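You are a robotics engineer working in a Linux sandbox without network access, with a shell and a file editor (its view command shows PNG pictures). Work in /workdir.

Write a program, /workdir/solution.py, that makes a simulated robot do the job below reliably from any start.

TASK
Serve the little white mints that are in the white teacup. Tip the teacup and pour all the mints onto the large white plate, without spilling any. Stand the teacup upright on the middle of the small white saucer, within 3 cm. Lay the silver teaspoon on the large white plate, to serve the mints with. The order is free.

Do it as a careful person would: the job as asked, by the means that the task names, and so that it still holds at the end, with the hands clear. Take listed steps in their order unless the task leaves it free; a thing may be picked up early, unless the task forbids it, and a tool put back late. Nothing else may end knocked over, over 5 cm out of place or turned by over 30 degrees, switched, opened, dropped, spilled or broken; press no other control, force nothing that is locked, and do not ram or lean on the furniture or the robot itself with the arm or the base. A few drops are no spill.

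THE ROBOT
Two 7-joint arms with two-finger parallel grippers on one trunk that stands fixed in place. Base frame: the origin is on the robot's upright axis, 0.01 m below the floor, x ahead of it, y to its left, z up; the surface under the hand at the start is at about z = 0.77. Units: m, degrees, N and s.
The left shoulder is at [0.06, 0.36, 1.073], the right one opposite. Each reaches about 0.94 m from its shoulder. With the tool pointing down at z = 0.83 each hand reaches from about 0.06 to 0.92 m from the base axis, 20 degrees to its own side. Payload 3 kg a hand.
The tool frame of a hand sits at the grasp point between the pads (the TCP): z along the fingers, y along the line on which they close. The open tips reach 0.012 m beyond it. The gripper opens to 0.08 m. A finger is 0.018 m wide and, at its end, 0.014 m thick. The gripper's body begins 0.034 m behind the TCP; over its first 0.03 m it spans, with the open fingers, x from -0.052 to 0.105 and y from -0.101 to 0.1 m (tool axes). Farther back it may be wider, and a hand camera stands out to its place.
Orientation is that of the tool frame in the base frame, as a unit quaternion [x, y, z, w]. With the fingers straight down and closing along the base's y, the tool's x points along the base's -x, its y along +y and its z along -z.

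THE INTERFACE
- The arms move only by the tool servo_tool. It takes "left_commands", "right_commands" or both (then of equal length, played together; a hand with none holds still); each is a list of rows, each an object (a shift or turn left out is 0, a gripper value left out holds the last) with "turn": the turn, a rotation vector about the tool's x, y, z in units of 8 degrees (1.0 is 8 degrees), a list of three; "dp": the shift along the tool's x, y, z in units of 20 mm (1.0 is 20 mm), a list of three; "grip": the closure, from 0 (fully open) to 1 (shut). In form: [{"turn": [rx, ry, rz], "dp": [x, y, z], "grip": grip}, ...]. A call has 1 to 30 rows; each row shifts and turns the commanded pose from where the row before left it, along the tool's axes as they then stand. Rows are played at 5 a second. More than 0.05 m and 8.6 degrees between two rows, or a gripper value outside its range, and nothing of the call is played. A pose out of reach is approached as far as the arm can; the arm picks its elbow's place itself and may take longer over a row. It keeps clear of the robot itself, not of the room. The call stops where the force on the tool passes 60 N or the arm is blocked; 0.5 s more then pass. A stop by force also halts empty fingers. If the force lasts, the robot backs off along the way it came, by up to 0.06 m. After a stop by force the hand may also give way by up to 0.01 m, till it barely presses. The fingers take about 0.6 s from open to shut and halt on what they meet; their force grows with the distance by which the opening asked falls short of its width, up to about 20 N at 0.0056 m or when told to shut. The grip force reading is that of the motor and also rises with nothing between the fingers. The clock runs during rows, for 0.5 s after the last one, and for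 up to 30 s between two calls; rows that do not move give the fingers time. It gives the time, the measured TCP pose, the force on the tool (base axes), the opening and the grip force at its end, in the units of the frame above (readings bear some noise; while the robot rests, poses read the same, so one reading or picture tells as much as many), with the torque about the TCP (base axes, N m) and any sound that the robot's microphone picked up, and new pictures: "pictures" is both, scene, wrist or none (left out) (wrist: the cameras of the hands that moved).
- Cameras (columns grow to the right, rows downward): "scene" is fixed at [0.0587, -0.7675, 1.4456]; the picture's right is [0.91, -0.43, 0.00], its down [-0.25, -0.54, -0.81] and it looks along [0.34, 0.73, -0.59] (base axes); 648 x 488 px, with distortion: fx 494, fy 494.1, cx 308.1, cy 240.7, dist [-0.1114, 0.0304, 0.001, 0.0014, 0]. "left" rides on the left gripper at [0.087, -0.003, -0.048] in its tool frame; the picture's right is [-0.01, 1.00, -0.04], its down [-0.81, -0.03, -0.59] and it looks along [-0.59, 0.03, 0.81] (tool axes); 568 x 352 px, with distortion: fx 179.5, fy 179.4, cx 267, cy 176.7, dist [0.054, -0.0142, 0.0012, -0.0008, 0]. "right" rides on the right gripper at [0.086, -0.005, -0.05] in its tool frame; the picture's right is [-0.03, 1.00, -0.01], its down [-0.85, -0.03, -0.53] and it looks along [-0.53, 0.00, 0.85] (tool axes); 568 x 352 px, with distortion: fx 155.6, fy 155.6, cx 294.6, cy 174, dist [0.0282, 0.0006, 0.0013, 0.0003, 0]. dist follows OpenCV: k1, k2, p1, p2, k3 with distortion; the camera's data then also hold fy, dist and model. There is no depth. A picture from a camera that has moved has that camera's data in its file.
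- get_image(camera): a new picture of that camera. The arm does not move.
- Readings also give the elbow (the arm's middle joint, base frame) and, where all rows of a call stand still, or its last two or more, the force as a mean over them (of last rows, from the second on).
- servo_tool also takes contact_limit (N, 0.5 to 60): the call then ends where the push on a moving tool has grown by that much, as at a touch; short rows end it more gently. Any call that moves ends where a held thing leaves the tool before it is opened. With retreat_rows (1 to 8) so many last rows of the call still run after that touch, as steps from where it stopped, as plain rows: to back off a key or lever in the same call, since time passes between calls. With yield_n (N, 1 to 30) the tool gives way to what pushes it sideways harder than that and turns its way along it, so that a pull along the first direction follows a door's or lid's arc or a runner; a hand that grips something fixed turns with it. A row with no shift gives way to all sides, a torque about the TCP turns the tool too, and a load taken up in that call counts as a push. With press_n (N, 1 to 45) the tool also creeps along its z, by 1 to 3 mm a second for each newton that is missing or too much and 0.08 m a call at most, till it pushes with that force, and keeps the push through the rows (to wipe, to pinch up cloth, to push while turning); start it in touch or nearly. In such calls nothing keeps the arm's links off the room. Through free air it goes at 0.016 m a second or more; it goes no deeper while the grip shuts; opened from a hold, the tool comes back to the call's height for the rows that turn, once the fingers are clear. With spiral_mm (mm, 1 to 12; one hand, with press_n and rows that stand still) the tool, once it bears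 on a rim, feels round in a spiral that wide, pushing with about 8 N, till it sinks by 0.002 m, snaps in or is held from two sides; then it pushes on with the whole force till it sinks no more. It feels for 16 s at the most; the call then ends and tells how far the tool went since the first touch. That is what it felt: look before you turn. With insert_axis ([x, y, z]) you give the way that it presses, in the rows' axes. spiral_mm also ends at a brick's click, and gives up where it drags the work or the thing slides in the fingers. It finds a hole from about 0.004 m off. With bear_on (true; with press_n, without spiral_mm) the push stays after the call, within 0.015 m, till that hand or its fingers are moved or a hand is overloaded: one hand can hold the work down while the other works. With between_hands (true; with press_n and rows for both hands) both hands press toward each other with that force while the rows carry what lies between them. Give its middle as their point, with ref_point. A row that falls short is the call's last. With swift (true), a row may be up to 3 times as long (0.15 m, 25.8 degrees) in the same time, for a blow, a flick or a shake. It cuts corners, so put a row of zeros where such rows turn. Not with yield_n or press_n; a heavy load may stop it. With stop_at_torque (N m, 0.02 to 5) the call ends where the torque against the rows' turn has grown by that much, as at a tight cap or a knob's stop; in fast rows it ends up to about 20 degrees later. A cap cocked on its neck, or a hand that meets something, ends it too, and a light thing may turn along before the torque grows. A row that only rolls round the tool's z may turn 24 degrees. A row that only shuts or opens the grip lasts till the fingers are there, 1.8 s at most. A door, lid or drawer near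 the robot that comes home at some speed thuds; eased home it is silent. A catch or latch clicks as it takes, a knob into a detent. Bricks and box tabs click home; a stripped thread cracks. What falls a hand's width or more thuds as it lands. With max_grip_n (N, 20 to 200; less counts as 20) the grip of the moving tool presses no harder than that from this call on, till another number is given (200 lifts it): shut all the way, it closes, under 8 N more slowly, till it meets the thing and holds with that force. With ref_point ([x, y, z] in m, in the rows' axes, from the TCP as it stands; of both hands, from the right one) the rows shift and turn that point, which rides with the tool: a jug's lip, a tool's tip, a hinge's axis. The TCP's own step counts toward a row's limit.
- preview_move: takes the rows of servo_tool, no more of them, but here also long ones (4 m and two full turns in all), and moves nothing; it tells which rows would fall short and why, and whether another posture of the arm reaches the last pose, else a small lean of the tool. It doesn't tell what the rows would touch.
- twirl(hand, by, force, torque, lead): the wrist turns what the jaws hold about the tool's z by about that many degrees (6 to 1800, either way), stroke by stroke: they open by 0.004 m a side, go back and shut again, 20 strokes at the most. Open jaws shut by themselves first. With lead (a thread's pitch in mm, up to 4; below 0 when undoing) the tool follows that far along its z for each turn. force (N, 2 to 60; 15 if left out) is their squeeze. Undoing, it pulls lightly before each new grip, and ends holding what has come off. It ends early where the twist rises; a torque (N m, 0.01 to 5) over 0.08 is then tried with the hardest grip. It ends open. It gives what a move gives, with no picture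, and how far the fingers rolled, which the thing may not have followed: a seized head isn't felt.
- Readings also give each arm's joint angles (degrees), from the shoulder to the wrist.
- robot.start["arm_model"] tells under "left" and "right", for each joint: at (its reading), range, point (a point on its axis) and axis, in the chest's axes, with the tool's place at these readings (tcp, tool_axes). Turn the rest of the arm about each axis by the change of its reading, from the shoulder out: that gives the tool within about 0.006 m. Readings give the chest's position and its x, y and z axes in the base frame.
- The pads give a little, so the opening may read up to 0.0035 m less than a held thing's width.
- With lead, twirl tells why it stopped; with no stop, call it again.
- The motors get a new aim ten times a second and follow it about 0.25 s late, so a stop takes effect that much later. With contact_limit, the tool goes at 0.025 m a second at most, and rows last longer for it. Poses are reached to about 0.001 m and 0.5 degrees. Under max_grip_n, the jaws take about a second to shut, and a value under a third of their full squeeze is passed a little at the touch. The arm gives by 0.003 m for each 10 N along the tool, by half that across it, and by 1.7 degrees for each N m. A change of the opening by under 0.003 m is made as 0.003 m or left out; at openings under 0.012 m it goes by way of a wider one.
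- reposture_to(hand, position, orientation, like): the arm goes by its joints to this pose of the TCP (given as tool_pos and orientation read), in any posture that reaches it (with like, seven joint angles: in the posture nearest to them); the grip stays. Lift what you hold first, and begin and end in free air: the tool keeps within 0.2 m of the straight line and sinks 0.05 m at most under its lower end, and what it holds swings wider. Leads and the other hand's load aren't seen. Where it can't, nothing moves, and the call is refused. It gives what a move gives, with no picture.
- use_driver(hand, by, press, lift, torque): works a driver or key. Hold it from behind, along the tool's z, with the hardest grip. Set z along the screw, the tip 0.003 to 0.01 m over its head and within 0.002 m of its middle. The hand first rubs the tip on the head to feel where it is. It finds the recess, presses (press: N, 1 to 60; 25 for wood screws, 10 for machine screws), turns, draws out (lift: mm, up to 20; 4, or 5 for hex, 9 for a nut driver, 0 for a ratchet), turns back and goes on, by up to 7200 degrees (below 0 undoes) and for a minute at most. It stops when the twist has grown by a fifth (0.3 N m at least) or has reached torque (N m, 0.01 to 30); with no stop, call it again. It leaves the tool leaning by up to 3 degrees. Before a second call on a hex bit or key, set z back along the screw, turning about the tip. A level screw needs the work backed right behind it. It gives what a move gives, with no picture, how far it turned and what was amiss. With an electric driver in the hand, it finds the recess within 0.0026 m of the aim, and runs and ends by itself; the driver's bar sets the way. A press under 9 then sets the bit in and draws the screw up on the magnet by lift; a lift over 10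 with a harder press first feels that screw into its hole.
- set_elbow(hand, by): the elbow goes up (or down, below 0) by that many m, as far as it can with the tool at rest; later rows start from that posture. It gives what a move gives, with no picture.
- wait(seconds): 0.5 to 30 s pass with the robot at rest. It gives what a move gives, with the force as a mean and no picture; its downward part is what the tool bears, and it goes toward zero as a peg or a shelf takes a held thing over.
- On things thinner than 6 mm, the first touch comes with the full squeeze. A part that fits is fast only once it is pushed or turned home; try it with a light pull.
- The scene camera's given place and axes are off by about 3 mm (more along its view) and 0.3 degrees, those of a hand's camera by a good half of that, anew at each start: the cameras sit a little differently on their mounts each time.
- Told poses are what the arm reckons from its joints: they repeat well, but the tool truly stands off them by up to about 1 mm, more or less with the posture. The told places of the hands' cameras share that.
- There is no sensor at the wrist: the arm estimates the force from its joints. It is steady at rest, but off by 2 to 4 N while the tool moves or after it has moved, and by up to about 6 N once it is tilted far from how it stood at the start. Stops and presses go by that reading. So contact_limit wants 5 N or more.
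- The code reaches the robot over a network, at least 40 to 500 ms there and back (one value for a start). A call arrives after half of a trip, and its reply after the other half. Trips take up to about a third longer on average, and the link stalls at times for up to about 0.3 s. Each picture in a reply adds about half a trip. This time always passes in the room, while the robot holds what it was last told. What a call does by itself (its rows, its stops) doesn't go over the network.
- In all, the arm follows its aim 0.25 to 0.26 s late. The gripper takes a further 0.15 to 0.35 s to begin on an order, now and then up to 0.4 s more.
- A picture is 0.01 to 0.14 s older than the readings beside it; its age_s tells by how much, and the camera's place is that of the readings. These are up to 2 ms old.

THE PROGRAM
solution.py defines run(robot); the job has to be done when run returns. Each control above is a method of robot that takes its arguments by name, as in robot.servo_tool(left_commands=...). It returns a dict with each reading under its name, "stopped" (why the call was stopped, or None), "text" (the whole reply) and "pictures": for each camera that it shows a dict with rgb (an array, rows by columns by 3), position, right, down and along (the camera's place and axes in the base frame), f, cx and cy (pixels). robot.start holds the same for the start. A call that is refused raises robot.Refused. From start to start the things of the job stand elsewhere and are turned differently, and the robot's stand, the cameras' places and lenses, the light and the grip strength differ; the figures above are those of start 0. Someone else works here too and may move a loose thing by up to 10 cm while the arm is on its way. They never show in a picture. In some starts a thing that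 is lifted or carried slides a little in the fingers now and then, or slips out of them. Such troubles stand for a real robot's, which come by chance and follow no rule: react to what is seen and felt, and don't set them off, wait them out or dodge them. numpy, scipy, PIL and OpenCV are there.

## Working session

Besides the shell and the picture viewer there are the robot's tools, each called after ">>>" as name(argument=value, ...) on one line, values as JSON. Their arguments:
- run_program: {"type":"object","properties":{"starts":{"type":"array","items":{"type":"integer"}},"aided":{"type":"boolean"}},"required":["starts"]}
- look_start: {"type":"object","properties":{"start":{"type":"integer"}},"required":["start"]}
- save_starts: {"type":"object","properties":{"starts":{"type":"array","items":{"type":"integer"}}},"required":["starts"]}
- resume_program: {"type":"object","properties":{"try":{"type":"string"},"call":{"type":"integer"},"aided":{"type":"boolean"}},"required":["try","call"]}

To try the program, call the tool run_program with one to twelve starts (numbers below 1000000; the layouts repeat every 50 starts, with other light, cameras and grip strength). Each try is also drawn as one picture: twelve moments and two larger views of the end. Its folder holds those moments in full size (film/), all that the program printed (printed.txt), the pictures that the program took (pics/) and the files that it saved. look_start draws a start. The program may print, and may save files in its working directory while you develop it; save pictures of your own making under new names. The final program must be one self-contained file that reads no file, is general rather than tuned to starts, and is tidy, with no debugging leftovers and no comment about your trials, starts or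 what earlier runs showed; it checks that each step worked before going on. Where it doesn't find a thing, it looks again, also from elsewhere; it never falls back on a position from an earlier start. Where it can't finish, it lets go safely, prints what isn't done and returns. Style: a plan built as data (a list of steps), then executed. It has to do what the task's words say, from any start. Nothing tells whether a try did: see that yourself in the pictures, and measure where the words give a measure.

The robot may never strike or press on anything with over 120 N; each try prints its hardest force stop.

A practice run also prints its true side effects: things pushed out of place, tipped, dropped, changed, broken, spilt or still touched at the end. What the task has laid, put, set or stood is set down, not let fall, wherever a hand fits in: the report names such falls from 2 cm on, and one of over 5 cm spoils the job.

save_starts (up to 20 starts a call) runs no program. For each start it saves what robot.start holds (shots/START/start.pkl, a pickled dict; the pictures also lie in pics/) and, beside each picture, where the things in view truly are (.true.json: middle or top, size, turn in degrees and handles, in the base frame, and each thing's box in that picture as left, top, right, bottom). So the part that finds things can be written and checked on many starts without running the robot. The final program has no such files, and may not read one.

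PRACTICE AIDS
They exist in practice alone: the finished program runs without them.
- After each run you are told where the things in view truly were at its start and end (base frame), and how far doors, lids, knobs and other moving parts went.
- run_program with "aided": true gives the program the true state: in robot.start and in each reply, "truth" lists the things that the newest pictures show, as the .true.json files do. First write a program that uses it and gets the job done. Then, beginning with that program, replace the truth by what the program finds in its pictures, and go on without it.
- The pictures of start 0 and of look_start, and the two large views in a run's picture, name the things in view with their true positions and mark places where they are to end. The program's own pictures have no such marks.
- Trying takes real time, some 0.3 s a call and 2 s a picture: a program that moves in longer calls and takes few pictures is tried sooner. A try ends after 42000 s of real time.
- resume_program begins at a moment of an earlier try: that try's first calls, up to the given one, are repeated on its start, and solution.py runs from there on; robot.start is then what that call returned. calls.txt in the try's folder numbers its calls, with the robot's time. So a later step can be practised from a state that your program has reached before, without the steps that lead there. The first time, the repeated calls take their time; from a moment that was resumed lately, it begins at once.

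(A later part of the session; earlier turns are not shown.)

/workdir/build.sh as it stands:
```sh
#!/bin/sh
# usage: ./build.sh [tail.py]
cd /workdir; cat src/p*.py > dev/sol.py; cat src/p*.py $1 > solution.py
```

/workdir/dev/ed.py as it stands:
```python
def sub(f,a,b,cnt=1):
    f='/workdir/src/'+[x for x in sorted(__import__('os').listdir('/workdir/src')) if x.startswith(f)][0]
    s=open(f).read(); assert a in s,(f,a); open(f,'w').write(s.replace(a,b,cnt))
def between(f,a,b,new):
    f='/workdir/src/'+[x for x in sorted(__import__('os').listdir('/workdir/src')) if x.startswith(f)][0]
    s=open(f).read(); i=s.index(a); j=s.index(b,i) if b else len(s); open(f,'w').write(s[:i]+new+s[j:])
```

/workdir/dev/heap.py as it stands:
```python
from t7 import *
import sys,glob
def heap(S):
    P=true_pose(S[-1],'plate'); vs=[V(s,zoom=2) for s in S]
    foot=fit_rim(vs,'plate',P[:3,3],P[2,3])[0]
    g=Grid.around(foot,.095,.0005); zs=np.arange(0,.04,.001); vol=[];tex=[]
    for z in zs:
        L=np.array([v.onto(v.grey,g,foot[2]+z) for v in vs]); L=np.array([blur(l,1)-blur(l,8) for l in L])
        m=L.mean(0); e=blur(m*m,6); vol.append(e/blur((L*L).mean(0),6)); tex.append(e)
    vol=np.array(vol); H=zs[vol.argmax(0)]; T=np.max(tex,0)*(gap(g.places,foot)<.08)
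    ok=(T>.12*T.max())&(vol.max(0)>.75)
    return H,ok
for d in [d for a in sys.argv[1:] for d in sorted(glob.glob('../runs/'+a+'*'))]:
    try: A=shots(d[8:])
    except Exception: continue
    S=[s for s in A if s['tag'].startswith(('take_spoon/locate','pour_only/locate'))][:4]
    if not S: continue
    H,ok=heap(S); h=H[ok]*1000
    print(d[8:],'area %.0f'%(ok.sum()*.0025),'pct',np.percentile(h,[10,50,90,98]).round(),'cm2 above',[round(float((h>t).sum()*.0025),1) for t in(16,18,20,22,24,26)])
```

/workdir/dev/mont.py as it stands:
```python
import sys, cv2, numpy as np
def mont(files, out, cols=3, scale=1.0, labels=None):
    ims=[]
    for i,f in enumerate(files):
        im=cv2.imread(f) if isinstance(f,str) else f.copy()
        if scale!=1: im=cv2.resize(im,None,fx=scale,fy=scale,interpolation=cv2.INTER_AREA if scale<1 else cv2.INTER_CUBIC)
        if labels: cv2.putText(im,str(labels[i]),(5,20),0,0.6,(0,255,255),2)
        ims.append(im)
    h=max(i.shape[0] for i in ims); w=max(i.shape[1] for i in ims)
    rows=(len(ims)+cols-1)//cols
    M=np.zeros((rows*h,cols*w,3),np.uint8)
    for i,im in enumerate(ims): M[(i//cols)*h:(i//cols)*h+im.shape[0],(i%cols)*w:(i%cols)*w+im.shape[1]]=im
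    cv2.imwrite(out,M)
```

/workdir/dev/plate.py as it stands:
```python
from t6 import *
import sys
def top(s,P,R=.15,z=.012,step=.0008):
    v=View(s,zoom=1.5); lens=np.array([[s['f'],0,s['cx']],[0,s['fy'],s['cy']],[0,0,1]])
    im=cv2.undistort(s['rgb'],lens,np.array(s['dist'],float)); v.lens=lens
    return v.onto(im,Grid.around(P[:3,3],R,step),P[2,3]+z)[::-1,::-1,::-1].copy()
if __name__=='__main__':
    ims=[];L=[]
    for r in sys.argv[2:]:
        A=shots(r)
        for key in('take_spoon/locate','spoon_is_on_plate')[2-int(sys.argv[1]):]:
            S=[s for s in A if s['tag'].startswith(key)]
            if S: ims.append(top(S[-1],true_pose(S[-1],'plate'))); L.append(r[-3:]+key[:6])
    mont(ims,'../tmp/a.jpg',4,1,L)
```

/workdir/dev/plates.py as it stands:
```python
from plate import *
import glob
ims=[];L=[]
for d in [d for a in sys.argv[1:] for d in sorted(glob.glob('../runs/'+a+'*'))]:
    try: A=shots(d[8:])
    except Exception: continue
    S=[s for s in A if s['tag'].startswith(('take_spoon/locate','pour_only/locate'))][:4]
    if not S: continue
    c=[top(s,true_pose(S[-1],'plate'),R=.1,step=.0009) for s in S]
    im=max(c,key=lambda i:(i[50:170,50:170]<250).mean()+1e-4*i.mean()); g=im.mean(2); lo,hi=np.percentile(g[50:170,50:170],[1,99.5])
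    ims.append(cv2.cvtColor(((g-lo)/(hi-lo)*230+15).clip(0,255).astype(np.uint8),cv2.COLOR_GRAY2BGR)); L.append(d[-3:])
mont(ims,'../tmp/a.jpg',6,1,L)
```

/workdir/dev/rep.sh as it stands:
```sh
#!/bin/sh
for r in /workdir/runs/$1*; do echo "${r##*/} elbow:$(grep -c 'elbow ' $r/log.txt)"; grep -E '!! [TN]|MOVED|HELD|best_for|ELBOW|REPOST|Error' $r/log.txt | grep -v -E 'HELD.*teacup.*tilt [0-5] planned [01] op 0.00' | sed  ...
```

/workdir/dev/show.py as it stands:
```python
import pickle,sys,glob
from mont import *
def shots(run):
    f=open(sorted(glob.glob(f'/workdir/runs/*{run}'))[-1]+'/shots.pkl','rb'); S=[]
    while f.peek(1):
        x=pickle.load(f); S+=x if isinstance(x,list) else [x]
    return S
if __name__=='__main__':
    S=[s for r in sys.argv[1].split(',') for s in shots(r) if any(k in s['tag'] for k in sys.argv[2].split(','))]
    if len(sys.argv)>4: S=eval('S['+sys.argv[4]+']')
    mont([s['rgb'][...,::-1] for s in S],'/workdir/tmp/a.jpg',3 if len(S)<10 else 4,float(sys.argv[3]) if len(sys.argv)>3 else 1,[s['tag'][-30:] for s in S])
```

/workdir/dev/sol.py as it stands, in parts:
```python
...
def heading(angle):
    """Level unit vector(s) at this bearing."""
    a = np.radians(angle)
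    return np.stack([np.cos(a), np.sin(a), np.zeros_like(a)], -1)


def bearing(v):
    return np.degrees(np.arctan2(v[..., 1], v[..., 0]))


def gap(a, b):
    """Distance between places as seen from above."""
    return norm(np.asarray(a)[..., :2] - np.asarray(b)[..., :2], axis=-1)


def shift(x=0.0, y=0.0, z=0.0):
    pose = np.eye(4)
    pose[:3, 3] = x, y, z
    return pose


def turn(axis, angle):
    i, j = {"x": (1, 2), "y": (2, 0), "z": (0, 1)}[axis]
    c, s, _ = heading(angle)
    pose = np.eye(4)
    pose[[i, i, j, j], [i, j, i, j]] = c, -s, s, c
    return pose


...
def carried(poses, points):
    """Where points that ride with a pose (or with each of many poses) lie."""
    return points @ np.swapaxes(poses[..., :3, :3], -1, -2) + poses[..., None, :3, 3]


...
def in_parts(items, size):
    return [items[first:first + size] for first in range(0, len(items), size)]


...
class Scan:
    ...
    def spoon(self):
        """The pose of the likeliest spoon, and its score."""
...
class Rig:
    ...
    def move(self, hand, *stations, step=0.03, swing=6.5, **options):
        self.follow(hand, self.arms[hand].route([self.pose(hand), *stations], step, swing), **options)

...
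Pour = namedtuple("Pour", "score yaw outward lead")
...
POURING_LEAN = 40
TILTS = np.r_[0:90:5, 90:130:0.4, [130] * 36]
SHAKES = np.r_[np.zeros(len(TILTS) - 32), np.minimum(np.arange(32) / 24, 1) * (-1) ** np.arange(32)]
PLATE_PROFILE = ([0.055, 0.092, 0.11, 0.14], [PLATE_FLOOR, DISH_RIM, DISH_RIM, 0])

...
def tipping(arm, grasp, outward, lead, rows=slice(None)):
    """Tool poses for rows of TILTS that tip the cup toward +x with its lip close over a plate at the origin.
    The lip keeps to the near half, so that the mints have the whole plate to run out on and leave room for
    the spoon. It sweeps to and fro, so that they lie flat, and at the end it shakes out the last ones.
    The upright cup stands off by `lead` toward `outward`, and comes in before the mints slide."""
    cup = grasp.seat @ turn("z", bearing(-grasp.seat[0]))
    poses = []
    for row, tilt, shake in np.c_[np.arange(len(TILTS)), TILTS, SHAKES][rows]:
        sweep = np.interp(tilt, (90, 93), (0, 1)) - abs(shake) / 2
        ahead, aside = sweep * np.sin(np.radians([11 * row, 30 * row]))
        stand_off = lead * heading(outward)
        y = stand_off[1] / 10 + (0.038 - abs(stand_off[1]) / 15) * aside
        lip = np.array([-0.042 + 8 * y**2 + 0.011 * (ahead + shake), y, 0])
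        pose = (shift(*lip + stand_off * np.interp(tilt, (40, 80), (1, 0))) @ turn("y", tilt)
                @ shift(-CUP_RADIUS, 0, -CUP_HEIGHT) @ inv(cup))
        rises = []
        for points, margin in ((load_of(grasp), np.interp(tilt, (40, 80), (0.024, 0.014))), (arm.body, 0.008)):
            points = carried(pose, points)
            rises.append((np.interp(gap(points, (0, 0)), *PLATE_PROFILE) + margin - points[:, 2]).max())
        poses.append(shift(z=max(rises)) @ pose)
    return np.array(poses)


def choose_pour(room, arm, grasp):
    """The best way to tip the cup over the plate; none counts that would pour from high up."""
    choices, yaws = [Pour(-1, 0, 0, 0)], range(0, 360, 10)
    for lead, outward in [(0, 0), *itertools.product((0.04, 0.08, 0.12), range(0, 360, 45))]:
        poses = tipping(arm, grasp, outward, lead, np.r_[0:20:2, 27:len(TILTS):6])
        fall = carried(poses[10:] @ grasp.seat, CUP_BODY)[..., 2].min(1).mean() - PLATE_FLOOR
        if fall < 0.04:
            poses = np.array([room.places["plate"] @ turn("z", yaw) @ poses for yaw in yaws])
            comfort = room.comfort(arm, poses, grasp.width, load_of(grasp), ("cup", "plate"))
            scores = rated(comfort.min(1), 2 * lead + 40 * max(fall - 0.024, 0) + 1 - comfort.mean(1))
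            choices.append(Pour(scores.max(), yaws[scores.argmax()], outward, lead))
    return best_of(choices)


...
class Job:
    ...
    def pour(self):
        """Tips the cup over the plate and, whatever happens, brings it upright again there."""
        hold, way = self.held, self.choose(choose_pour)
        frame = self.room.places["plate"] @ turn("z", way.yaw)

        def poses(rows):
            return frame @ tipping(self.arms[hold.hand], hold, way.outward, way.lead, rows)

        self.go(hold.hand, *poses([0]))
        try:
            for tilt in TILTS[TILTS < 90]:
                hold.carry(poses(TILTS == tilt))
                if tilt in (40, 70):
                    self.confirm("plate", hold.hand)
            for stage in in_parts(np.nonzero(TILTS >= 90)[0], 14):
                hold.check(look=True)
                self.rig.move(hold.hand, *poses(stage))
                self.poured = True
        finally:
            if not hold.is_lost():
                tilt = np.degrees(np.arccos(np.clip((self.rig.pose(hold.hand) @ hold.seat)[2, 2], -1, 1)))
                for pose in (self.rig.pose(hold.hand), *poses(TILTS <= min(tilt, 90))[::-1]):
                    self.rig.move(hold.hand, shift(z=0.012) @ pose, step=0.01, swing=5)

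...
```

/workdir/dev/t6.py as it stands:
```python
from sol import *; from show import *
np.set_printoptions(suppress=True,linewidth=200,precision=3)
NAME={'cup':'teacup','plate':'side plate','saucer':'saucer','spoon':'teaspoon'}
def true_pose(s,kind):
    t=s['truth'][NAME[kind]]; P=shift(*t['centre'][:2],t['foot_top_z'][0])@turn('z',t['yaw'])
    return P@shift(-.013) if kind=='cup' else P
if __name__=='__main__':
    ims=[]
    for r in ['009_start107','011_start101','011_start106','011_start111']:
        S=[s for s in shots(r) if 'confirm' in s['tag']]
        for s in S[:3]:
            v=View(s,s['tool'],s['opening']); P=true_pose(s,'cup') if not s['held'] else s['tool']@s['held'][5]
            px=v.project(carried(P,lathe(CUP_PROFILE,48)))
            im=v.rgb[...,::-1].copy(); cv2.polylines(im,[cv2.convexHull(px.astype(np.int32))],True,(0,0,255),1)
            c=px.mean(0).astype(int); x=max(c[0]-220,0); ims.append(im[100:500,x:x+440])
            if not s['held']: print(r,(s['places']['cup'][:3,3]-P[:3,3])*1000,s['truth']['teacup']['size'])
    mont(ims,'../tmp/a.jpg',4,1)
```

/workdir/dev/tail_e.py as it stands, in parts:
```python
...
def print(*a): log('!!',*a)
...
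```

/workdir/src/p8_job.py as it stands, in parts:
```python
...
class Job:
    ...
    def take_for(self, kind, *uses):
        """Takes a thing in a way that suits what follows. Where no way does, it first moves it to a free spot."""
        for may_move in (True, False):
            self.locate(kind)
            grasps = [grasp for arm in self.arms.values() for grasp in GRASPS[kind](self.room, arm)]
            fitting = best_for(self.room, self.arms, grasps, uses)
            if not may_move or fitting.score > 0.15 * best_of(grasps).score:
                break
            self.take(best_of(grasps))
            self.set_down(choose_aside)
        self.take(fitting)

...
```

```bash
cd /workdir/dev && cp -r ../src ../tmp/src_before_jiggle && python3 - <<'E'
from ed import *
between('p7','TILTS = np.r_','PLATE_PROFILE =','''POURING_TILT = 85    # from this tilt of the cup on, mints may come out
TILTS = np.r_[0:POURING_TILT:5, POURING_TILT:115:0.3, 115:130:0.75]
JIGGLES = np.r_[0.5, np.ones(17), 0.5, 0] * (-1) ** np.arange(20)
''')
between('p7','    the spoon. It sweeps to and fro','        pose = (shift(*lip','''    the spoon. It jiggles, so that they trickle out, and it sweeps about, so that they lie flat.
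    The upright cup stands off by `lead` toward `outward`, and comes in before the mints slide."""
    cup, stand_off = grasp.seat @ turn("z", bearing(-grasp.seat[0])), lead * heading(outward)
    poses = []
    for beat, tilt in zip(np.cumsum(TILTS > POURING_TILT)[rows], TILTS[rows]):
        sweep = np.sin(np.radians([13 * beat, 30 * beat]))
        ahead, aside, jiggle = min(beat / 8, 1) * np.r_[sweep, JIGGLES[beat % len(JIGGLES)]]
        y = stand_off[1] / 10 + (0.046 - abs(stand_off[1]) / 10) * aside
        lip = np.array([-0.035 + 6 * y**2 + 0.019 * ahead + 0.015 * jiggle, y, 0])
''')
sub('p7','np.r_[0:20:2, 27:len(TILTS):6]','np.r_[0:18:2, 26:len(TILTS):6]')
sub('p7','carried(poses[10:] @','carried(poses[-11:] @')
sub('p8','TILTS[TILTS < 90]','TILTS[TILTS < POURING_TILT]')
sub('p8','in_parts(np.nonzero(TILTS >= 90)[0], 14)','in_parts(np.nonzero(TILTS >= POURING_TILT)[0], len(JIGGLES))')
sub('p8','self.rig.move(hold.hand, *poses(stage))','self.rig.move(hold.hand, *poses(stage), step=0.049)')
sub('p8','min(tilt, 90)','min(tilt, POURING_TILT)')
E
cat t19.py; (OMP_NUM_THREADS=1 python3 t19.py $(seq 0 19) > ../tmp/t19_old.txt); cd ..; ./build.sh dev/tail_e.py; cd dev; OMP_NUM_THREADS=1 python3 t19.py $(seq 0 19) > ../tmp/t19_new.txt; python3 -c "
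from sol import *; print(len(TILTS),(TILTS>=85).sum())"; paste -d'|' <(cut -c1-75 ../tmp/t19_old.txt) <(cut -c1-75 ../tmp/t19_new.txt)
```

```text
from t5 import *
for n in ([int(a) for a in sys.argv[1:]] or range(20)):
    rig,room=setup(n); t0=time.time(); A=rig.arms; out=[n,room.places['plate'][:2,3]]
    G=[g for a in A.values() for g in cup_grasps(room,a)]; g=best_for(room,A,G,(choose_stand,choose_pour)); arm=A[g.hand]; out+=[g.hand[0],'%.2f'%g.score]
    if g.score>0:
        p=choose_pour(room,arm,g); P=room.places['plate']@turn('z',p.yaw)@tipping(arm,g,p.outward,p.lead)
        f=(carried(P@g.seat,CUP_BODY)[...,2].min(1)-room.table-.007)*1000
        out+=[p[1:],'fall',[round(f[abs(TILTS-t)<2.4].mean()) for t in(100,110,120,130)],'ease',round(arm.ease(P).min()),'q6',round(arm.posture(P)[0][:,5].min()),'q4',round(arm.posture(P)[0][:,3].max())]
    print(*out,round(time.time()-t0),flush=True)
137 120
0 [ 0.35 -0.34] r 0.31 (70, 270, 0.12) fall [14, 15, 22, 36] ease 5 q6 32 q|0 [ 0.35 -0.34] r 0.31 (70, 270, 0.12) fall [20, 29, 54, 98] ease 12 q6 31 
1 [ 0.35 -0.34] r 0.36 (70, 270, 0.12) fall [14, 15, 22, 36] ease 6 q6 30 q|1 [ 0.35 -0.34] r 0.35 (60, 270, 0.12) fall [16, 16, 24, 36] ease 6 q6 29 q
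2 [ 0.37 -0.45] r 0.21 (70, 225, 0.08) fall [14, 15, 21, 35] ease 8 q6 29 q|2 [ 0.37 -0.45] r 0.30 (70, 270, 0.08) fall [20, 28, 54, 98] ease 13 q6 33 
3 [ 0.4  -0.38] r 0.84 (60, 270, 0.08) fall [14, 15, 21, 35] ease 13 q6 32 |3 [ 0.4  -0.38] r 0.84 (60, 270, 0.08) fall [16, 16, 24, 36] ease 13 q6 32 
4 [ 0.38 -0.26] r 0.83 (90, 270, 0.08) fall [14, 15, 21, 35] ease 12 q6 34 |4 [ 0.38 -0.26] r 0.79 (80, 270, 0.08) fall [16, 15, 24, 36] ease 11 q6 33 
5 [ 0.46 -0.21] r 0.46 (90, 0, 0) fall [27, 24, 23, 34] ease 15 q6 35 q4 14|5 [ 0.46 -0.21] r 0.51 (90, 0, 0) fall [31, 24, 25, 36] ease 15 q6 35 q4 14
6 [ 0.49 -0.18] l 0.07 (190, 315, 0.04) fall [37, 34, 34, 35] ease 9 q6 23 |6 [ 0.49 -0.18] r 0.30 (170, 270, 0.04) fall [20, 28, 54, 98] ease 9 q6 22 
7 [ 0.45 -0.26] r 1.00 (90, 0, 0) fall [14, 15, 20, 34] ease 13 q6 33 q4 14|7 [ 0.45 -0.26] r 1.00 (90, 0, 0) fall [16, 15, 23, 36] ease 13 q6 33 q4 14
8 [ 0.4  -0.36] r 0.33 (70, 270, 0.08) fall [14, 15, 21, 35] ease 12 q6 35 |8 [ 0.4  -0.36] r 0.34 (90, 270, 0.04) fall [20, 28, 54, 98] ease 11 q6 33 
9 [ 0.38 -0.45] r 0.56 (70, 270, 0.04) fall [14, 15, 21, 35] ease 9 q6 32 q|9 [ 0.38 -0.45] r 0.61 (60, 270, 0.12) fall [16, 16, 24, 36] ease 10 q6 35 
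10 [ 0.32 -0.43] r 0.18 (50, 270, 0.12) fall [14, 15, 22, 36] ease 3 q6 29 |10 [ 0.32 -0.43] r 0.28 (50, 270, 0.12) fall [20, 29, 54, 98] ease 10 q6 28
11 [ 0.46 -0.52] r 0.62 (120, 225, 0.08) fall [14, 15, 21, 35] ease 9 q6 23|11 [ 0.46 -0.52] r 0.61 (120, 270, 0.04) fall [16, 15, 23, 36] ease 7 q6 23
12 [ 0.38 -0.33] r 0.69 (70, 315, 0.12) fall [14, 15, 21, 35] ease 11 q6 33|12 [ 0.38 -0.33] r 0.68 (60, 315, 0.12) fall [16, 16, 24, 36] ease 10 q6 30
13 [ 0.43 -0.34] r 0.41 (100, 0, 0) fall [15, 15, 20, 34] ease 12 q6 32 q4 |13 [ 0.43 -0.34] r 0.40 (90, 225, 0.04) fall [16, 15, 23, 36] ease 13 q6 34
14 [ 0.47 -0.41] r 0.43 (110, 0, 0) fall [27, 24, 23, 34] ease 13 q6 29 q4 |14 [ 0.47 -0.41] r 0.50 (110, 0, 0) fall [31, 24, 25, 36] ease 12 q6 29 q4 
15 [ 0.4  -0.41] r 0.24 (80, 270, 0.04) fall [14, 15, 21, 35] ease 11 q6 32|15 [ 0.4  -0.41] r 0.33 (80, 270, 0.04) fall [20, 28, 54, 98] ease 13 q6 32
16 [ 0.32 -0.26] r 0.18 (90, 270, 0.12) fall [14, 15, 21, 36] ease 3 q6 30 |16 [ 0.32 -0.26] r 0.32 (90, 270, 0.12) fall [20, 29, 54, 98] ease 10 q6 30
17 [ 0.4  -0.42] r 0.73 (80, 270, 0.08) fall [14, 15, 21, 35] ease 11 q6 35|17 [ 0.4  -0.42] r 0.75 (60, 315, 0.08) fall [16, 15, 24, 36] ease 11 q6 33
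18 [ 0.41 -0.23] r 0.82 (120, 0, 0) fall [14, 15, 20, 34] ease 11 q6 32 q4 |18 [ 0.41 -0.23] r 0.79 (100, 225, 0.04) fall [16, 15, 23, 36] ease 13 q6 3
19 [ 0.41 -0.08] r 0.97 (140, 0, 0) fall [14, 15, 20, 34] ease 18 q6 36 q4 |19 [ 0.41 -0.08] r 0.97 (130, 0, 0) fall [16, 15, 23, 36] ease 19 q6 37 q4 
```

```bash
cd /workdir/dev && python3 - <<'E'
from ed import *
sub('p7','''    choices, yaws = [Pour(-1, 0, 0, 0)], range(0, 360, 10)
''','''    choices, yaws, rows = [Pour(-1, 0, 0, 0)], range(0, 360, 10), np.r_[0:18:2, 26:len(TILTS):6]
''')
sub('p7','outward, lead, np.r_[0:18:2, 26:len(TILTS):6])','outward, lead, rows)')
sub('p7','carried(poses[-11:] @','carried(poses[TILTS[rows] > 106] @')
E
cd ..; ./build.sh dev/tail_e.py; cd dev; OMP_NUM_THREADS=1 python3 t19.py $(seq 0 19) | sed -E 's/\[ 0[^]]*\]//; s/[][(),]//g' | cut -c1-70
```

```text
0  r 0.29 60 270 0.12 fall 16 16 24 36 ease 5 q6 31 q4 154 4
1  r 0.35 60 270 0.12 fall 16 16 24 36 ease 6 q6 29 q4 153 4
2  r 0.21 60 315 0.08 fall 16 15 23 36 ease 7 q6 32 q4 152 4
3  r 0.84 60 270 0.08 fall 16 16 24 36 ease 13 q6 32 q4 146 2
4  r 0.79 80 270 0.08 fall 16 15 24 36 ease 11 q6 33 q4 148 5
5  r 0.53 90 0 0 fall 31 24 25 36 ease 15 q6 35 q4 144 6
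6  l 0.08 190 0 0 fall 41 34 35 36 ease 4 q6 24 q4 120 5
7  r 1.00 90 0 0 fall 16 15 23 36 ease 13 q6 33 q4 146 5
8  r 0.30 60 270 0.08 fall 16 15 24 36 ease 11 q6 33 q4 148 5
9  r 0.61 60 270 0.12 fall 16 16 24 36 ease 10 q6 35 q4 149 4
10  r 0.16 40 270 0.12 fall 16 16 24 36 ease 3 q6 28 q4 156 4
11  r 0.61 120 270 0.04 fall 16 15 23 36 ease 7 q6 23 q4 152 5
12  r 0.68 60 315 0.12 fall 16 16 24 36 ease 10 q6 30 q4 149 5
13  r 0.40 90 225 0.04 fall 16 15 23 36 ease 13 q6 34 q4 146 5
14  r 0.52 110 0 0 fall 31 24 25 36 ease 12 q6 29 q4 147 5
15  r 0.22 70 270 0.04 fall 16 15 23 36 ease 11 q6 33 q4 148 5
16  r 0.15 80 270 0.12 fall 16 16 24 36 ease 3 q6 29 q4 156 4
17  r 0.75 60 315 0.08 fall 16 15 24 36 ease 11 q6 33 q4 148 4
18  r 0.79 100 225 0.04 fall 16 15 23 36 ease 13 q6 35 q4 146 5
19  r 0.97 130 0 0 fall 16 15 23 36 ease 19 q6 37 q4 136 6
```

```bash
cd /workdir/dev && python3 - <<'E'
from ed import *
sub('p7','if fall < 0.04:','if fall < 0.052:')
sub('p7','40 * max(fall - 0.024, 0)','75 * max(fall - 0.024, 0)')
sub('p8','fitting.score > 0.15 *','fitting.score > 0.12 *')
E
cd ..; ./build.sh dev/tail_e.py; cd dev; OMP_NUM_THREADS=1 python3 t19.py 2 5 6 10 15 16 | sed -E 's/\[ 0[^]]*\]//; s/[][(),]//g' | cut -c1-70
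```

```text
2  r 0.21 60 315 0.08 fall 16 15 23 36 ease 7 q6 32 q4 152 7
5  r 0.52 90 0 0 fall 31 24 25 36 ease 15 q6 35 q4 144 11
6  r 0.11 170 270 0.04 fall 20 28 54 98 ease 9 q6 22 q4 149 8
10  r 0.16 40 270 0.12 fall 16 16 24 36 ease 3 q6 28 q4 156 6
15  r 0.22 70 270 0.04 fall 16 15 23 36 ease 11 q6 33 q4 148 7
16  r 0.15 80 270 0.12 fall 16 16 24 36 ease 3 q6 29 q4 156 8
```

>>> run_program(starts=[205,201,168,260,266,262], aided=true)

```text
start 205: the program ran to its end; ended at 495 s after 222 calls; force stops 0; side effects: none; picture: runs/038_start205/film.png
truly, at the start (base frame, m): teacup middle [0.393, 0.021, 0.797], turned 123.0 degrees; side plate middle [0.458, -0.211, 0.776], turned 74.0 degrees; saucer top [0.381, 0.187, 0.773], turned 169.0 degrees; teaspoon middle [0.623, 0.151, 0.774], turned -163.0 degrees; poetry book middle [0.768, -0.381, 0.799], turned 92.0 degrees; travel book middle [0.768, -0.381, 0.778], turned 105.0 degrees; saucer middle [0.381, 0.187, 0.776], turned 169.0 degrees; tumbler middle [0.569, 0.316, 0.812], turned 57.0 degrees; tea timer middle [0.749, 0.147, 0.825], turned 95.0 degrees
truly, at the end (base frame, m): teacup middle [0.375, 0.199, 0.804], turned 151.0 degrees; side plate middle [0.458, -0.211, 0.776], turned 74.0 degrees; saucer top [0.381, 0.187, 0.773], turned 169.0 degrees; teaspoon middle [0.467, -0.181, 0.782], turned 166.0 degrees; mug middle [0.632, 0.578, 0.814], turned -147.0 degrees
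truly, parts that move: kettle lid turns from 0 (shut) to 82 (open) degrees: -0 at the start, -0 to -0 on the way, -0 at the end

start 201: the program ran to its end; ended at 683 s after 284 calls; force stops 0; side effects: none; picture: runs/038_start201/film.png
truly, at the start (base frame, m): teacup middle [0.611, 0.007, 0.787], turned -100.0 degrees; side plate middle [0.348, -0.337, 0.766], turned -80.0 degrees; saucer top [0.394, 0.302, 0.763], turned 159.0 degrees; teaspoon middle [0.753, 0.254, 0.763], turned 95.0 degrees; tumbler middle [0.596, 0.21, 0.802], turned 40.0 degrees; poetry book middle [0.628, -0.364, 0.789], turned 137.0 degrees; travel book middle [0.628, -0.364, 0.768], turned 150.0 degrees; mug middle [0.641, 0.327, 0.804], turned -105.0 degrees; tea timer middle [0.769, 0.12, 0.814], turned 86.0 degrees; saucer middle [0.394, 0.302, 0.766], turned 159.0 degrees; sugar bowl lid middle [0.89, 0.18, 0.832], turned 54.0 degrees; sugar bowl middle [0.89, 0.18, 0.789], turned 54.0 degrees; mug middle [0.627, 0.535, 0.804], turned 125.0 degrees
truly, at the end (base frame, m): teacup middle [0.403, 0.298, 0.794], turned -50.0 degrees; side plate middle [0.348, -0.337, 0.766], turned -80.0 degrees; teaspoon middle [0.338, -0.317, 0.77], turned 30.0 degrees; water jug middle [0.616, 0.755, 0.861], turned 164.0 degrees; mug middle [0.627, 0.535, 0.804], turned 125.0 degrees
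truly, parts that move: kettle lid turns from 0 (shut) to 82 (open) degrees: -0 at the start, -0 to -0 on the way, -0 at the end

start 168: the program ran to its end; ended at 738 s after 304 calls; force stops 0; side effects: none; picture: runs/038_start168/film.png
truly, at the start (base frame, m): teacup middle [0.646, 0.056, 0.8], turned -169.0 degrees; side plate middle [0.408, -0.225, 0.779], turned -142.0 degrees; saucer top [0.439, 0.2, 0.775], turned 150.0 degrees; teaspoon middle [0.703, 0.215, 0.776], turned -101.0 degrees; saucer middle [0.439, 0.2, 0.779], turned 150.0 degrees; tumbler middle [0.606, 0.257, 0.815], turned 109.0 degrees; mug middle [0.623, 0.368, 0.817], turned -147.0 degrees; tea timer middle [0.75, 0.085, 0.827], turned 106.0 degrees; sugar bowl lid middle [0.801, 0.195, 0.845], turned 72.0 degrees; mug middle [0.611, 0.539, 0.817], turned 144.0 degrees; sugar bowl middle [0.801, 0.195, 0.802], turned 72.0 degrees
truly, at the end (base frame, m): teacup middle [0.439, 0.19, 0.806], turned -52.0 degrees; side plate middle [0.408, -0.225, 0.779], turned -142.0 degrees; saucer top [0.439, 0.2, 0.775], turned 150.0 degrees; teaspoon middle [0.404, -0.192, 0.784], turned -168.0 degrees; water jug middle [0.595, 0.708, 0.874], turned 91.0 degrees; mug middle [0.611, 0.539, 0.817], turned 144.0 degrees

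start 260: the program ran to its end; ended at 506 s after 217 calls; force stops 0; side effects: none; picture: runs/038_start260/film.png
truly, at the start (base frame, m): teacup middle [0.354, -0.172, 0.789], turned -152.0 degrees; side plate middle [0.324, -0.426, 0.768], turned -75.0 degrees; saucer top [0.402, 0.171, 0.764], turned -28.0 degrees; teaspoon middle [0.76, 0.159, 0.765], turned 77.0 degrees; tumbler middle [0.625, 0.118, 0.804], turned 81.0 degrees; tea timer middle [0.717, 0.033, 0.816], turned 111.0 degrees; saucer middle [0.402, 0.171, 0.768], turned -28.0 degrees; poetry book middle [0.638, -0.525, 0.79], turned 92.0 degrees; mug middle [0.656, 0.265, 0.805], turned -142.0 degrees; travel book middle [0.638, -0.525, 0.769], turned 105.0 degrees; sugar bowl lid middle [0.872, 0.128, 0.834], turned 90.0 degrees
truly, at the end (base frame, m): teacup middle [0.403, 0.162, 0.795], turned -89.0 degrees; side plate middle [0.324, -0.424, 0.768], turned -75.0 degrees; teaspoon middle [0.346, -0.418, 0.772], turned 101.0 degrees; poetry book middle [0.638, -0.525, 0.79], turned 92.0 degrees
truly, parts that move: kettle lid turns from 0 (shut) to 82 (open) degrees: -0 at the start, -0 to -0 on the way, -0 at the end

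start 266: the program ran to its end; ended at 490 s after 241 calls; force stops 0; side effects: none; picture: runs/038_start266/film.png
truly, at the start (base frame, m): teacup middle [0.386, 0.025, 0.793], turned 129.0 degrees; side plate middle [0.315, -0.259, 0.772], turned 100.0 degrees; saucer top [0.361, 0.24, 0.768], turned 161.0 degrees; teaspoon middle [0.784, 0.366, 0.769], turned 76.0 degrees; poetry book middle [0.652, -0.299, 0.794], turned 28.0 degrees; travel book middle [0.652, -0.299, 0.774], turned 41.0 degrees; tumbler middle [0.58, 0.312, 0.808], turned 139.0 degrees; saucer middle [0.361, 0.24, 0.772], turned 161.0 degrees; tea timer middle [0.76, 0.201, 0.824], turned 40.0 degrees; mug middle [0.673, 0.471, 0.81], turned 159.0 degrees
truly, at the end (base frame, m): teacup middle [0.368, 0.251, 0.799], turned 51.0 degrees; side plate middle [0.315, -0.259, 0.772], turned 100.0 degrees; teaspoon middle [0.29, -0.24, 0.777], turned -126.0 degrees; napkin middle [0.58, -0.601, 0.764], its own corners [[0.678, -0.705, 0.763], [0.679, -0.699, 0.764], [0.671, -0.701, 0.765], [0.667, -0.703, 0.766]], 26% lying open; water jug middle [0.652, 0.803, 0.867], turned 71.0 degrees
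truly, parts that move: spray bottle trigger turns from 0 (shut) to 20 (open) degrees: -0 at the start, -0 to -0 on the way, -0 at the end

start 262: the program ran to its end; ended at 562 s after 222 calls; force stops 0; side effects: none; picture: runs/038_start262/film.png
truly, at the start (base frame, m): teacup middle [0.619, -0.096, 0.792], turned 22.0 degrees; side plate middle [0.376, -0.326, 0.771], turned -177.0 degrees; saucer top [0.351, 0.02, 0.767], turned -135.0 degrees; teaspoon middle [0.796, 0.266, 0.768], turned -92.0 degrees; poetry book middle [0.603, -0.446, 0.793], turned 69.0 degrees; tea timer middle [0.73, 0.033, 0.82], turned 80.0 degrees; travel book middle [0.603, -0.446, 0.773], turned 82.0 degrees; tumbler middle [0.623, 0.269, 0.807], turned 111.0 degrees; sugar bowl lid middle [0.886, 0.197, 0.837], turned 54.0 degrees; mug middle [0.696, 0.362, 0.809], turned 168.0 degrees; sugar bowl middle [0.886, 0.197, 0.794], turned 54.0 degrees; lid middle [0.987, 0.137, 0.868], turned 59.0 degrees; saucer middle [0.351, 0.02, 0.771], turned -135.0 degrees
truly, at the end (base frame, m): teacup middle [0.354, 0.029, 0.798], turned 60.0 degrees; side plate middle [0.376, -0.326, 0.771], turned -177.0 degrees; teaspoon middle [0.368, -0.293, 0.776], turned -168.0 degrees; napkin middle [0.598, -0.697, 0.763], its own corners [[0.7, -0.798, 0.762], [0.7, -0.791, 0.763], [0.693, -0.793, 0.764], [0.689, -0.796, 0.765]], 26% lying open; poetry book middle [0.603, -0.446, 0.793], turned 69.0 degrees
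```

```bash
cd /workdir/dev; ./rep.sh 038 | grep -E '^038|!!|teacup|plate' | cut -c1-100; grep -c 'Done:' ../runs/038*/log.txt | cut -d: -f2 | xargs; python3 heap.py 038 | cut -c1-50; python3 plates.py 038
```

```text
038_start168 elbow:3
 HELD 187.1 teacup [-4. -1. -4.] tilt 97 planned 103 op 0.0041
 HELD 192.8 teacup [-4. 2. -1.] tilt 108 planned 108 op 0.0037
!! the cup has slipped in the fingers
 HELD 248.9 teacup [ 0. 6. -1.] tilt 4 planned 11 op 0.0037
 HELD 267.8 teacup [-1. 4. 4.] tilt 6 planned 2 op 0.0037
 HELD 269.5 teacup [-1. 7. 1.] tilt 0 planned 1 op 0.0218
 HELD 491.0 teacup [-0. -5. -4.] tilt 0 planned 5 op 0.0218
038_start201 elbow:6
!! the spoon is not where it was
038_start205 elbow:5
 HELD 196.5 teacup [-2. -4. 2.] tilt 117 planned 109 op 0.0052
 HELD 249.5 teacup [-2. -7. 1.] tilt 0 planned 0 op 0.0232
038_start260 elbow:3
038_start262 elbow:5
 HELD 184.6 teacup [-3. 1. -1.] tilt 90 planned 90 op 0.004
038_start266 elbow:7
5 5 5 5 5 5
038_start168 area 41 pct [ 8.  9. 11. 14.] cm2 abo
038_start201 area 28 pct [ 8. 10. 13. 15.] cm2 abo
038_start205 area 0 pct [ 9. 11. 12. 13.] cm2 abov
038_start260 area 50 pct [ 7.  9. 12. 15.] cm2 abo
038_start262 area 32 pct [ 7.  9. 13. 15.] cm2 abo
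038_start266 area 48 pct [ 8.  9. 12. 15.] cm2 abo
```

View /workdir/tmp/a.jpg

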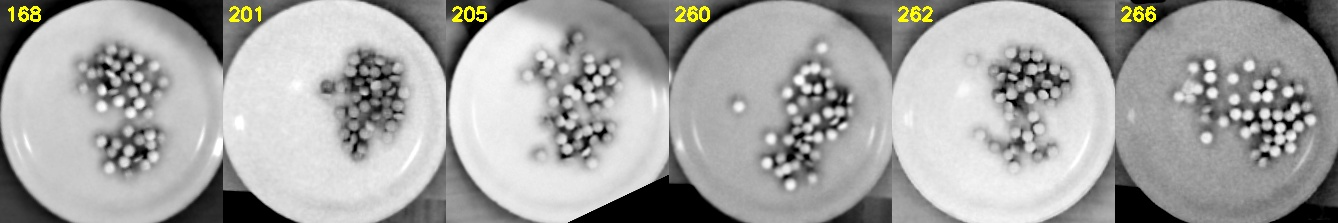

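```bash
cd /workdir/dev && cat > swing.py <<'E'
from t7 import *
import glob
np.set_printoptions(suppress=True,linewidth=200,legacy='1.25',precision=3)
for d in [d for a in sys.argv[1:] for d in sorted(glob.glob('../runs/'+a+'*'))]:
    S=[s for s in shots(d[8:]) if s['tag'].startswith('pour/check')]; p0=S[0]['truth']['side plate']['centre']
    print(d[-3:],' '.join('%d/%d(%.1f)'%(s['truth']['teacup']['tilt'],round(np.degrees(np.arccos((s['tool']@s['held'][1])[2,2]))),s['opening']*1000) for s in S),'plate',round(gap(p0,S[-1]['truth']['side plate']['centre'])*1000))
E
python3 swing.py 038 035; grep -A12 'HELD 196.5' ../runs/038_start205/log.txt | sed -E 's/ q \[.*//; s/array//' | head -9; grep -E 'best_for.*cup|choose_pour.,' ../runs/038_start205/log.txt | cut -c1-140;  python3 show.py 038_start205 pour/check 0.6 '0:6'
```

```text
168 80/80(4.4) 90/91(4.4) 94/97(4.4) 97/103(4.1) 108/109(3.7) 114/115(3.7) plate 0
201 79/80(4.1) 90/91(4.1) 96/96(4.1) 102/103(4.1) 108/109(4.1) 114/115(4.1) plate 0
205 79/80(5.2) 89/91(5.2) 95/96(5.2) 102/103(5.2) 117/109(5.2) 123/115(5.2) plate 0
260 79/80(5.0) 91/91(5.0) 96/97(5.0) 102/103(4.7) 108/109(4.7) 114/115(4.7) plate 0
262 80/80(4.0) 90/90(4.0) 96/97(4.0) 102/103(3.9) 108/109(3.9) 114/115(3.9) plate 0
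266 79/80(4.7) 89/91(4.7) 96/97(4.7) 102/103(4.7) 107/108(4.7) 113/115(4.7) plate 0
201 84/85(4.3) 95/95(4.3) 100/101(4.3) 105/106(4.3) 112/112(4.3) 117/118(4.3) 122/123(4.3) 128/128(4.3) 129/130(4.3) 129/130(4.3) plate 0
205 84/85(5.2) 94/95(5.2) 100/101(5.2) 106/107(5.2) 111/112(5.2) 116/117(5.2) 122/123(5.2) 128/129(5.2) 129/130(5.2) 129/130(5.2) plate 0
207 85/85(4.4) 95/95(4.4) 100/101(4.4) 106/106(4.4) 111/112(4.4) 117/118(4.4) 123/123(4.4) 128/129(4.4) 129/130(4.4) 129/130(4.4) plate 0
211 84/85(5.0) 94/95(5.0) 100/101(5.0) 105/106(5.0) 111/112(5.0) 117/118(5.0) 122/123(5.0) 128/129(5.0) 129/130(5.0) 129/130(5.0) plate 0
214 85/85(5.0) 95/95(5.0) 100/101(5.0) 106/107(5.0) 111/112(5.0) 117/118(5.0) 122/123(5.0) 128/129(5.0) 130/130(5.0) 129/130(5.0) plate 0
217 85/85(5.2) 95/95(5.2) 101/101(5.2) 106/106(5.2) 112/112(5.2) 117/118(5.2) 123/124(5.2) 128/129(5.2) 130/130(5.2) 130/130(5.2) plate 0
   HELD 196.5 teacup [-2. -4.  2.] tilt 117 planned 109 op 0.0052
  197.3 r 1 [ 0.524 -0.254  0.843] F [-2.9, -3.0, -1.2] op 0.0052
   # fit_cup (([ 1., -5., -6.]), 0.69)
   # fit_cup (([ 1., -5., -4., -8.,  0.]), 0.72)
  202.7 r 20 [ 0.454 -0.234  0.829] F [-1.8, -1.8, -2.0] op 0.0052
   # fit_cup (([ 0., -5., -6.]), 0.58)
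   # fit_cup (([ 0., -4., -4., -5.,  1.]), 0.68)
  208.1 r 20 [ 0.523 -0.207  0.86 ] F [-1.8, -1.2, -2.1] op 0.0052
   elbow 209.2 0.016 0.012 [ 0.524 -0.206  0.861] [ 53  56 -15  94 -46 113 -30] 
   # best_for ('right', 'cup', 0.52, 1.0, 'w', 0.005, 'o', 0.032, 'x', 0.027, 'ypr', array([ 45.,   5., -40.]))
   # choose ('choose_pour', 0.96, (90, 0, 0))
```

View /workdir/tmp/a.jpg

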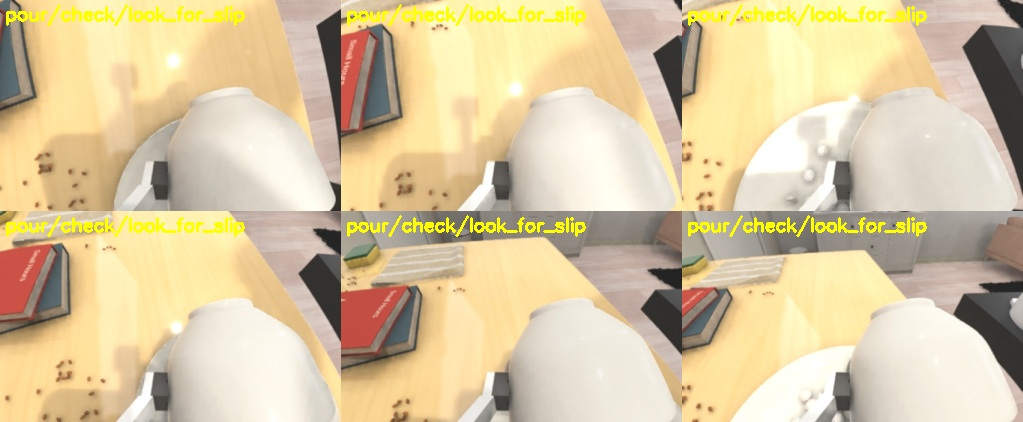

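```bash
cd /workdir/dev && python3 swing.py 033_start168 036_start168
```

```text
168 70/70(4.4) 93/94(4.4) 99/99(4.4) 105/105(4.4) 110/111(4.4) 116/117(4.4) 121/122(4.4) 127/128(4.4) 129/130(4.4) 129/130(4.4) 70/70(5.1) 94/94(5.1) 99/99(5.1) 105/106(5.1) 111/111(5.1) 116/116(5.1) 122/122(5.1) 128/128(5.1) 130/130(5.1) 130/130(5.1) plate 0
168 85/85(4.4) 97/97(4.4) 105/106(4.4) 113/114(4.4) 121/122(4.4) 121/130(3.7) plate 0
```

>>> run_program(starts=[256,100,164,252,265,269], aided=true)

```text
start 256: the program ran to its end; ended at 642 s after 251 calls; force stops 0; side effects: none; picture: runs/039_start256/film.png
truly, at the start (base frame, m): teacup middle [0.593, -0.034, 0.794], turned -99.0 degrees; side plate middle [0.488, -0.18, 0.773], turned 159.0 degrees; saucer top [0.397, 0.107, 0.769], turned 100.0 degrees; teaspoon middle [0.629, 0.08, 0.77], turned 166.0 degrees; tumbler middle [0.62, 0.183, 0.809], turned 76.0 degrees; mug middle [0.66, 0.312, 0.81], turned 176.0 degrees; sugar bowl lid middle [0.84, 0.126, 0.839], turned 29.0 degrees; tea timer middle [0.695, -0.02, 0.82], turned 87.0 degrees; sugar bowl middle [0.84, 0.126, 0.795], turned 29.0 degrees; teapot lid middle [0.966, 0.247, 0.892], turned 134.0 degrees; poetry book middle [0.6, -0.43, 0.795], turned 35.0 degrees; milk jug middle [0.779, 0.386, 0.813], turned -151.0 degrees; mug middle [0.641, 0.434, 0.81], turned 180.0 degrees; travel book middle [0.6, -0.43, 0.774], turned 48.0 degrees
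truly, at the end (base frame, m): teacup middle [0.392, 0.1, 0.8], turned -122.0 degrees; side plate middle [0.488, -0.18, 0.773], turned 159.0 degrees; teaspoon middle [0.478, -0.141, 0.78], turned -166.0 degrees; napkin middle [0.582, -0.755, 0.764], its own corners [[0.682, -0.859, 0.763], [0.682, -0.852, 0.764], [0.674, -0.854, 0.765], [0.671, -0.857, 0.767]], 26% lying open; poetry book middle [0.6, -0.43, 0.795], turned 35.0 degrees
truly, parts that move: kettle lid turns from 0 (shut) to 82 (open) degrees: -0 at the start, -0 to -0 on the way, -0 at the end

start 100: the program ran to its end; ended at 528 s after 223 calls; force stops 0; side effects: none; picture: runs/039_start100/film.png
truly, at the start (base frame, m): teacup middle [0.466, 0.086, 0.801], turned -167.0 degrees; side plate middle [0.346, -0.34, 0.78], turned 55.0 degrees; saucer top [0.396, 0.289, 0.776], turned 59.0 degrees; teaspoon middle [0.715, 0.135, 0.777], turned 102.0 degrees; tumbler middle [0.587, 0.172, 0.816], turned 42.0 degrees; mug middle [0.704, 0.288, 0.817], turned -148.0 degrees; tea timer middle [0.72, -0.017, 0.828], turned 85.0 degrees; sugar bowl lid middle [0.854, 0.143, 0.846], turned 77.0 degrees; mug middle [0.575, 0.39, 0.817], turned -156.0 degrees; teapot lid middle [0.919, 0.283, 0.899], turned 100.0 degrees; sugar bowl middle [0.854, 0.143, 0.802], turned 77.0 degrees; milk jug middle [0.775, 0.404, 0.82], turned -141.0 degrees; saucer middle [0.396, 0.289, 0.78], turned 59.0 degrees; poetry book middle [0.612, -0.419, 0.802], turned 78.0 degrees; teapot middle [0.92, 0.28, 0.829], turned 100.0 degrees; travel book middle [0.612, -0.419, 0.782], turned 91.0 degrees
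truly, at the end (base frame, m): teacup middle [0.392, 0.28, 0.807], turned -135.0 degrees; side plate middle [0.346, -0.34, 0.78], turned 55.0 degrees; teaspoon middle [0.342, -0.316, 0.783], turned 17.0 degrees; water jug middle [0.613, 0.624, 0.875], turned 53.0 degrees; mug middle [0.575, 0.39, 0.817], turned -156.0 degrees; napkin middle [0.601, -0.751, 0.771], its own corners [[0.706, -0.849, 0.77], [0.706, -0.843, 0.771], [0.698, -0.845, 0.772], [0.695, -0.848, 0.774]], 26% lying open
truly, parts that move: kettle lid turns from 0 (shut) to 82 (open) degrees: -0 at the start, -0 to -0 on the way, -0 at the end

start 164: the program ran to its end; ended at 1429 s after 573 calls; force stops 0; side effects: none; picture: runs/039_start164/film.png
truly, at the start (base frame, m): teacup middle [0.715, 0.014, 0.788], turned 47.0 degrees; side plate middle [0.468, -0.41, 0.767], turned -5.0 degrees; saucer top [0.378, 0.274, 0.763], turned -139.0 degrees; teaspoon middle [0.734, 0.293, 0.764], turned -85.0 degrees; tumbler middle [0.644, 0.269, 0.803], turned 103.0 degrees; tea timer middle [0.786, 0.174, 0.818], turned 97.0 degrees; poetry book middle [0.727, -0.338, 0.789], turned 112.0 degrees; travel book middle [0.727, -0.338, 0.769], turned 125.0 degrees; saucer middle [0.378, 0.274, 0.767], turned -139.0 degrees; sugar bowl lid middle [0.851, 0.304, 0.833], turned 81.0 degrees
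truly, at the end (base frame, m): teacup middle [0.378, 0.289, 0.794], turned 88.0 degrees; side plate middle [0.468, -0.41, 0.767], turned -5.0 degrees; saucer top [0.378, 0.274, 0.763], turned -139.0 degrees; teaspoon middle [0.485, -0.381, 0.773], turned 154.0 degrees; water jug middle [0.584, 0.751, 0.862], turned 144.0 degrees; mug middle [0.596, 0.545, 0.805], turned 129.0 degrees
truly, parts that move: kettle lid turns from 0 (shut) to 82 (open) degrees: -0 at the start, -0 to -0 on the way, -0 at the end

start 252: the program ran to its end; ended at 461 s after 208 calls; force stops 0; side effects: none; picture: runs/039_start252/film.png
truly, at the start (base frame, m): teacup middle [0.641, 0.001, 0.791], turned -178.0 degrees; side plate middle [0.37, -0.446, 0.77], turned -3.0 degrees; saucer top [0.455, -0.091, 0.766], turned 19.0 degrees; teaspoon middle [0.815, 0.088, 0.767], turned -82.0 degrees; water jug middle [0.685, 0.649, 0.865], turned 133.0 degrees; poetry book middle [0.614, -0.486, 0.791], turned 51.0 degrees; travel book middle [0.614, -0.486, 0.771], turned 64.0 degrees; mug middle [0.709, 0.451, 0.807], turned 167.0 degrees; mug middle [0.706, 0.289, 0.807], turned 139.0 degrees
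truly, at the end (base frame, m): teacup middle [0.447, -0.099, 0.797], turned -137.0 degrees; side plate middle [0.37, -0.446, 0.77], turned -3.0 degrees; teaspoon middle [0.39, -0.433, 0.775], turned -52.0 degrees; poetry book middle [0.614, -0.486, 0.791], turned 51.0 degrees
truly, parts that move: kettle lid turns from 0 (shut) to 82 (open) degrees: -0 at the start, -0 to -0 on the way, -0 at the end

start 265: the program ran to its end; ended at 637 s after 286 calls; force stops 0; side effects: none; picture: runs/039_start265/film.png
truly, at the start (base frame, m): teacup middle [0.626, -0.097, 0.789], turned -80.0 degrees; side plate middle [0.403, -0.41, 0.768], turned 101.0 degrees; saucer top [0.458, 0.242, 0.764], turned 33.0 degrees; teaspoon middle [0.742, 0.32, 0.765], turned 92.0 degrees; tumbler middle [0.609, 0.236, 0.804], turned 140.0 degrees; tea timer middle [0.721, 0.106, 0.817], turned 52.0 degrees; poetry book middle [0.708, -0.399, 0.79], turned 81.0 degrees; saucer middle [0.458, 0.242, 0.768], turned 33.0 degrees; travel book middle [0.708, -0.399, 0.769], turned 94.0 degrees; sugar bowl lid middle [0.879, 0.254, 0.834], turned 105.0 degrees
truly, at the end (base frame, m): teacup middle [0.447, 0.241, 0.795], turned 171.0 degrees; side plate middle [0.403, -0.41, 0.768], turned 101.0 degrees; teaspoon middle [0.376, -0.39, 0.773], turned 48.0 degrees; mug middle [0.565, 0.57, 0.805], turned 168.0 degrees

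start 269: the program ran to its end; ended at 707 s after 313 calls; force stops 0; side effects: none; picture: runs/039_start269/film.png
truly, at the start (base frame, m): teacup middle [0.619, -0.244, 0.793], turned -37.0 degrees; side plate middle [0.409, -0.082, 0.772], turned -146.0 degrees; saucer top [0.407, 0.276, 0.768], turned 6.0 degrees; teaspoon middle [0.77, 0.201, 0.769], turned 87.0 degrees; tumbler middle [0.602, 0.153, 0.808], turned 93.0 degrees; mug middle [0.655, 0.268, 0.809], turned -134.0 degrees; tea timer middle [0.687, 0.052, 0.82], turned 78.0 degrees; saucer middle [0.407, 0.276, 0.772], turned 6.0 degrees
truly, at the end (base frame, m): teacup middle [0.414, 0.275, 0.799], turned -48.0 degrees; side plate middle [0.409, -0.082, 0.772], turned -146.0 degrees; teaspoon middle [0.392, -0.051, 0.777], turned 22.0 degrees; water jug middle [0.56, 0.694, 0.867], turned 144.0 degrees; mug middle [0.622, 0.497, 0.809], turned 156.0 degrees
```

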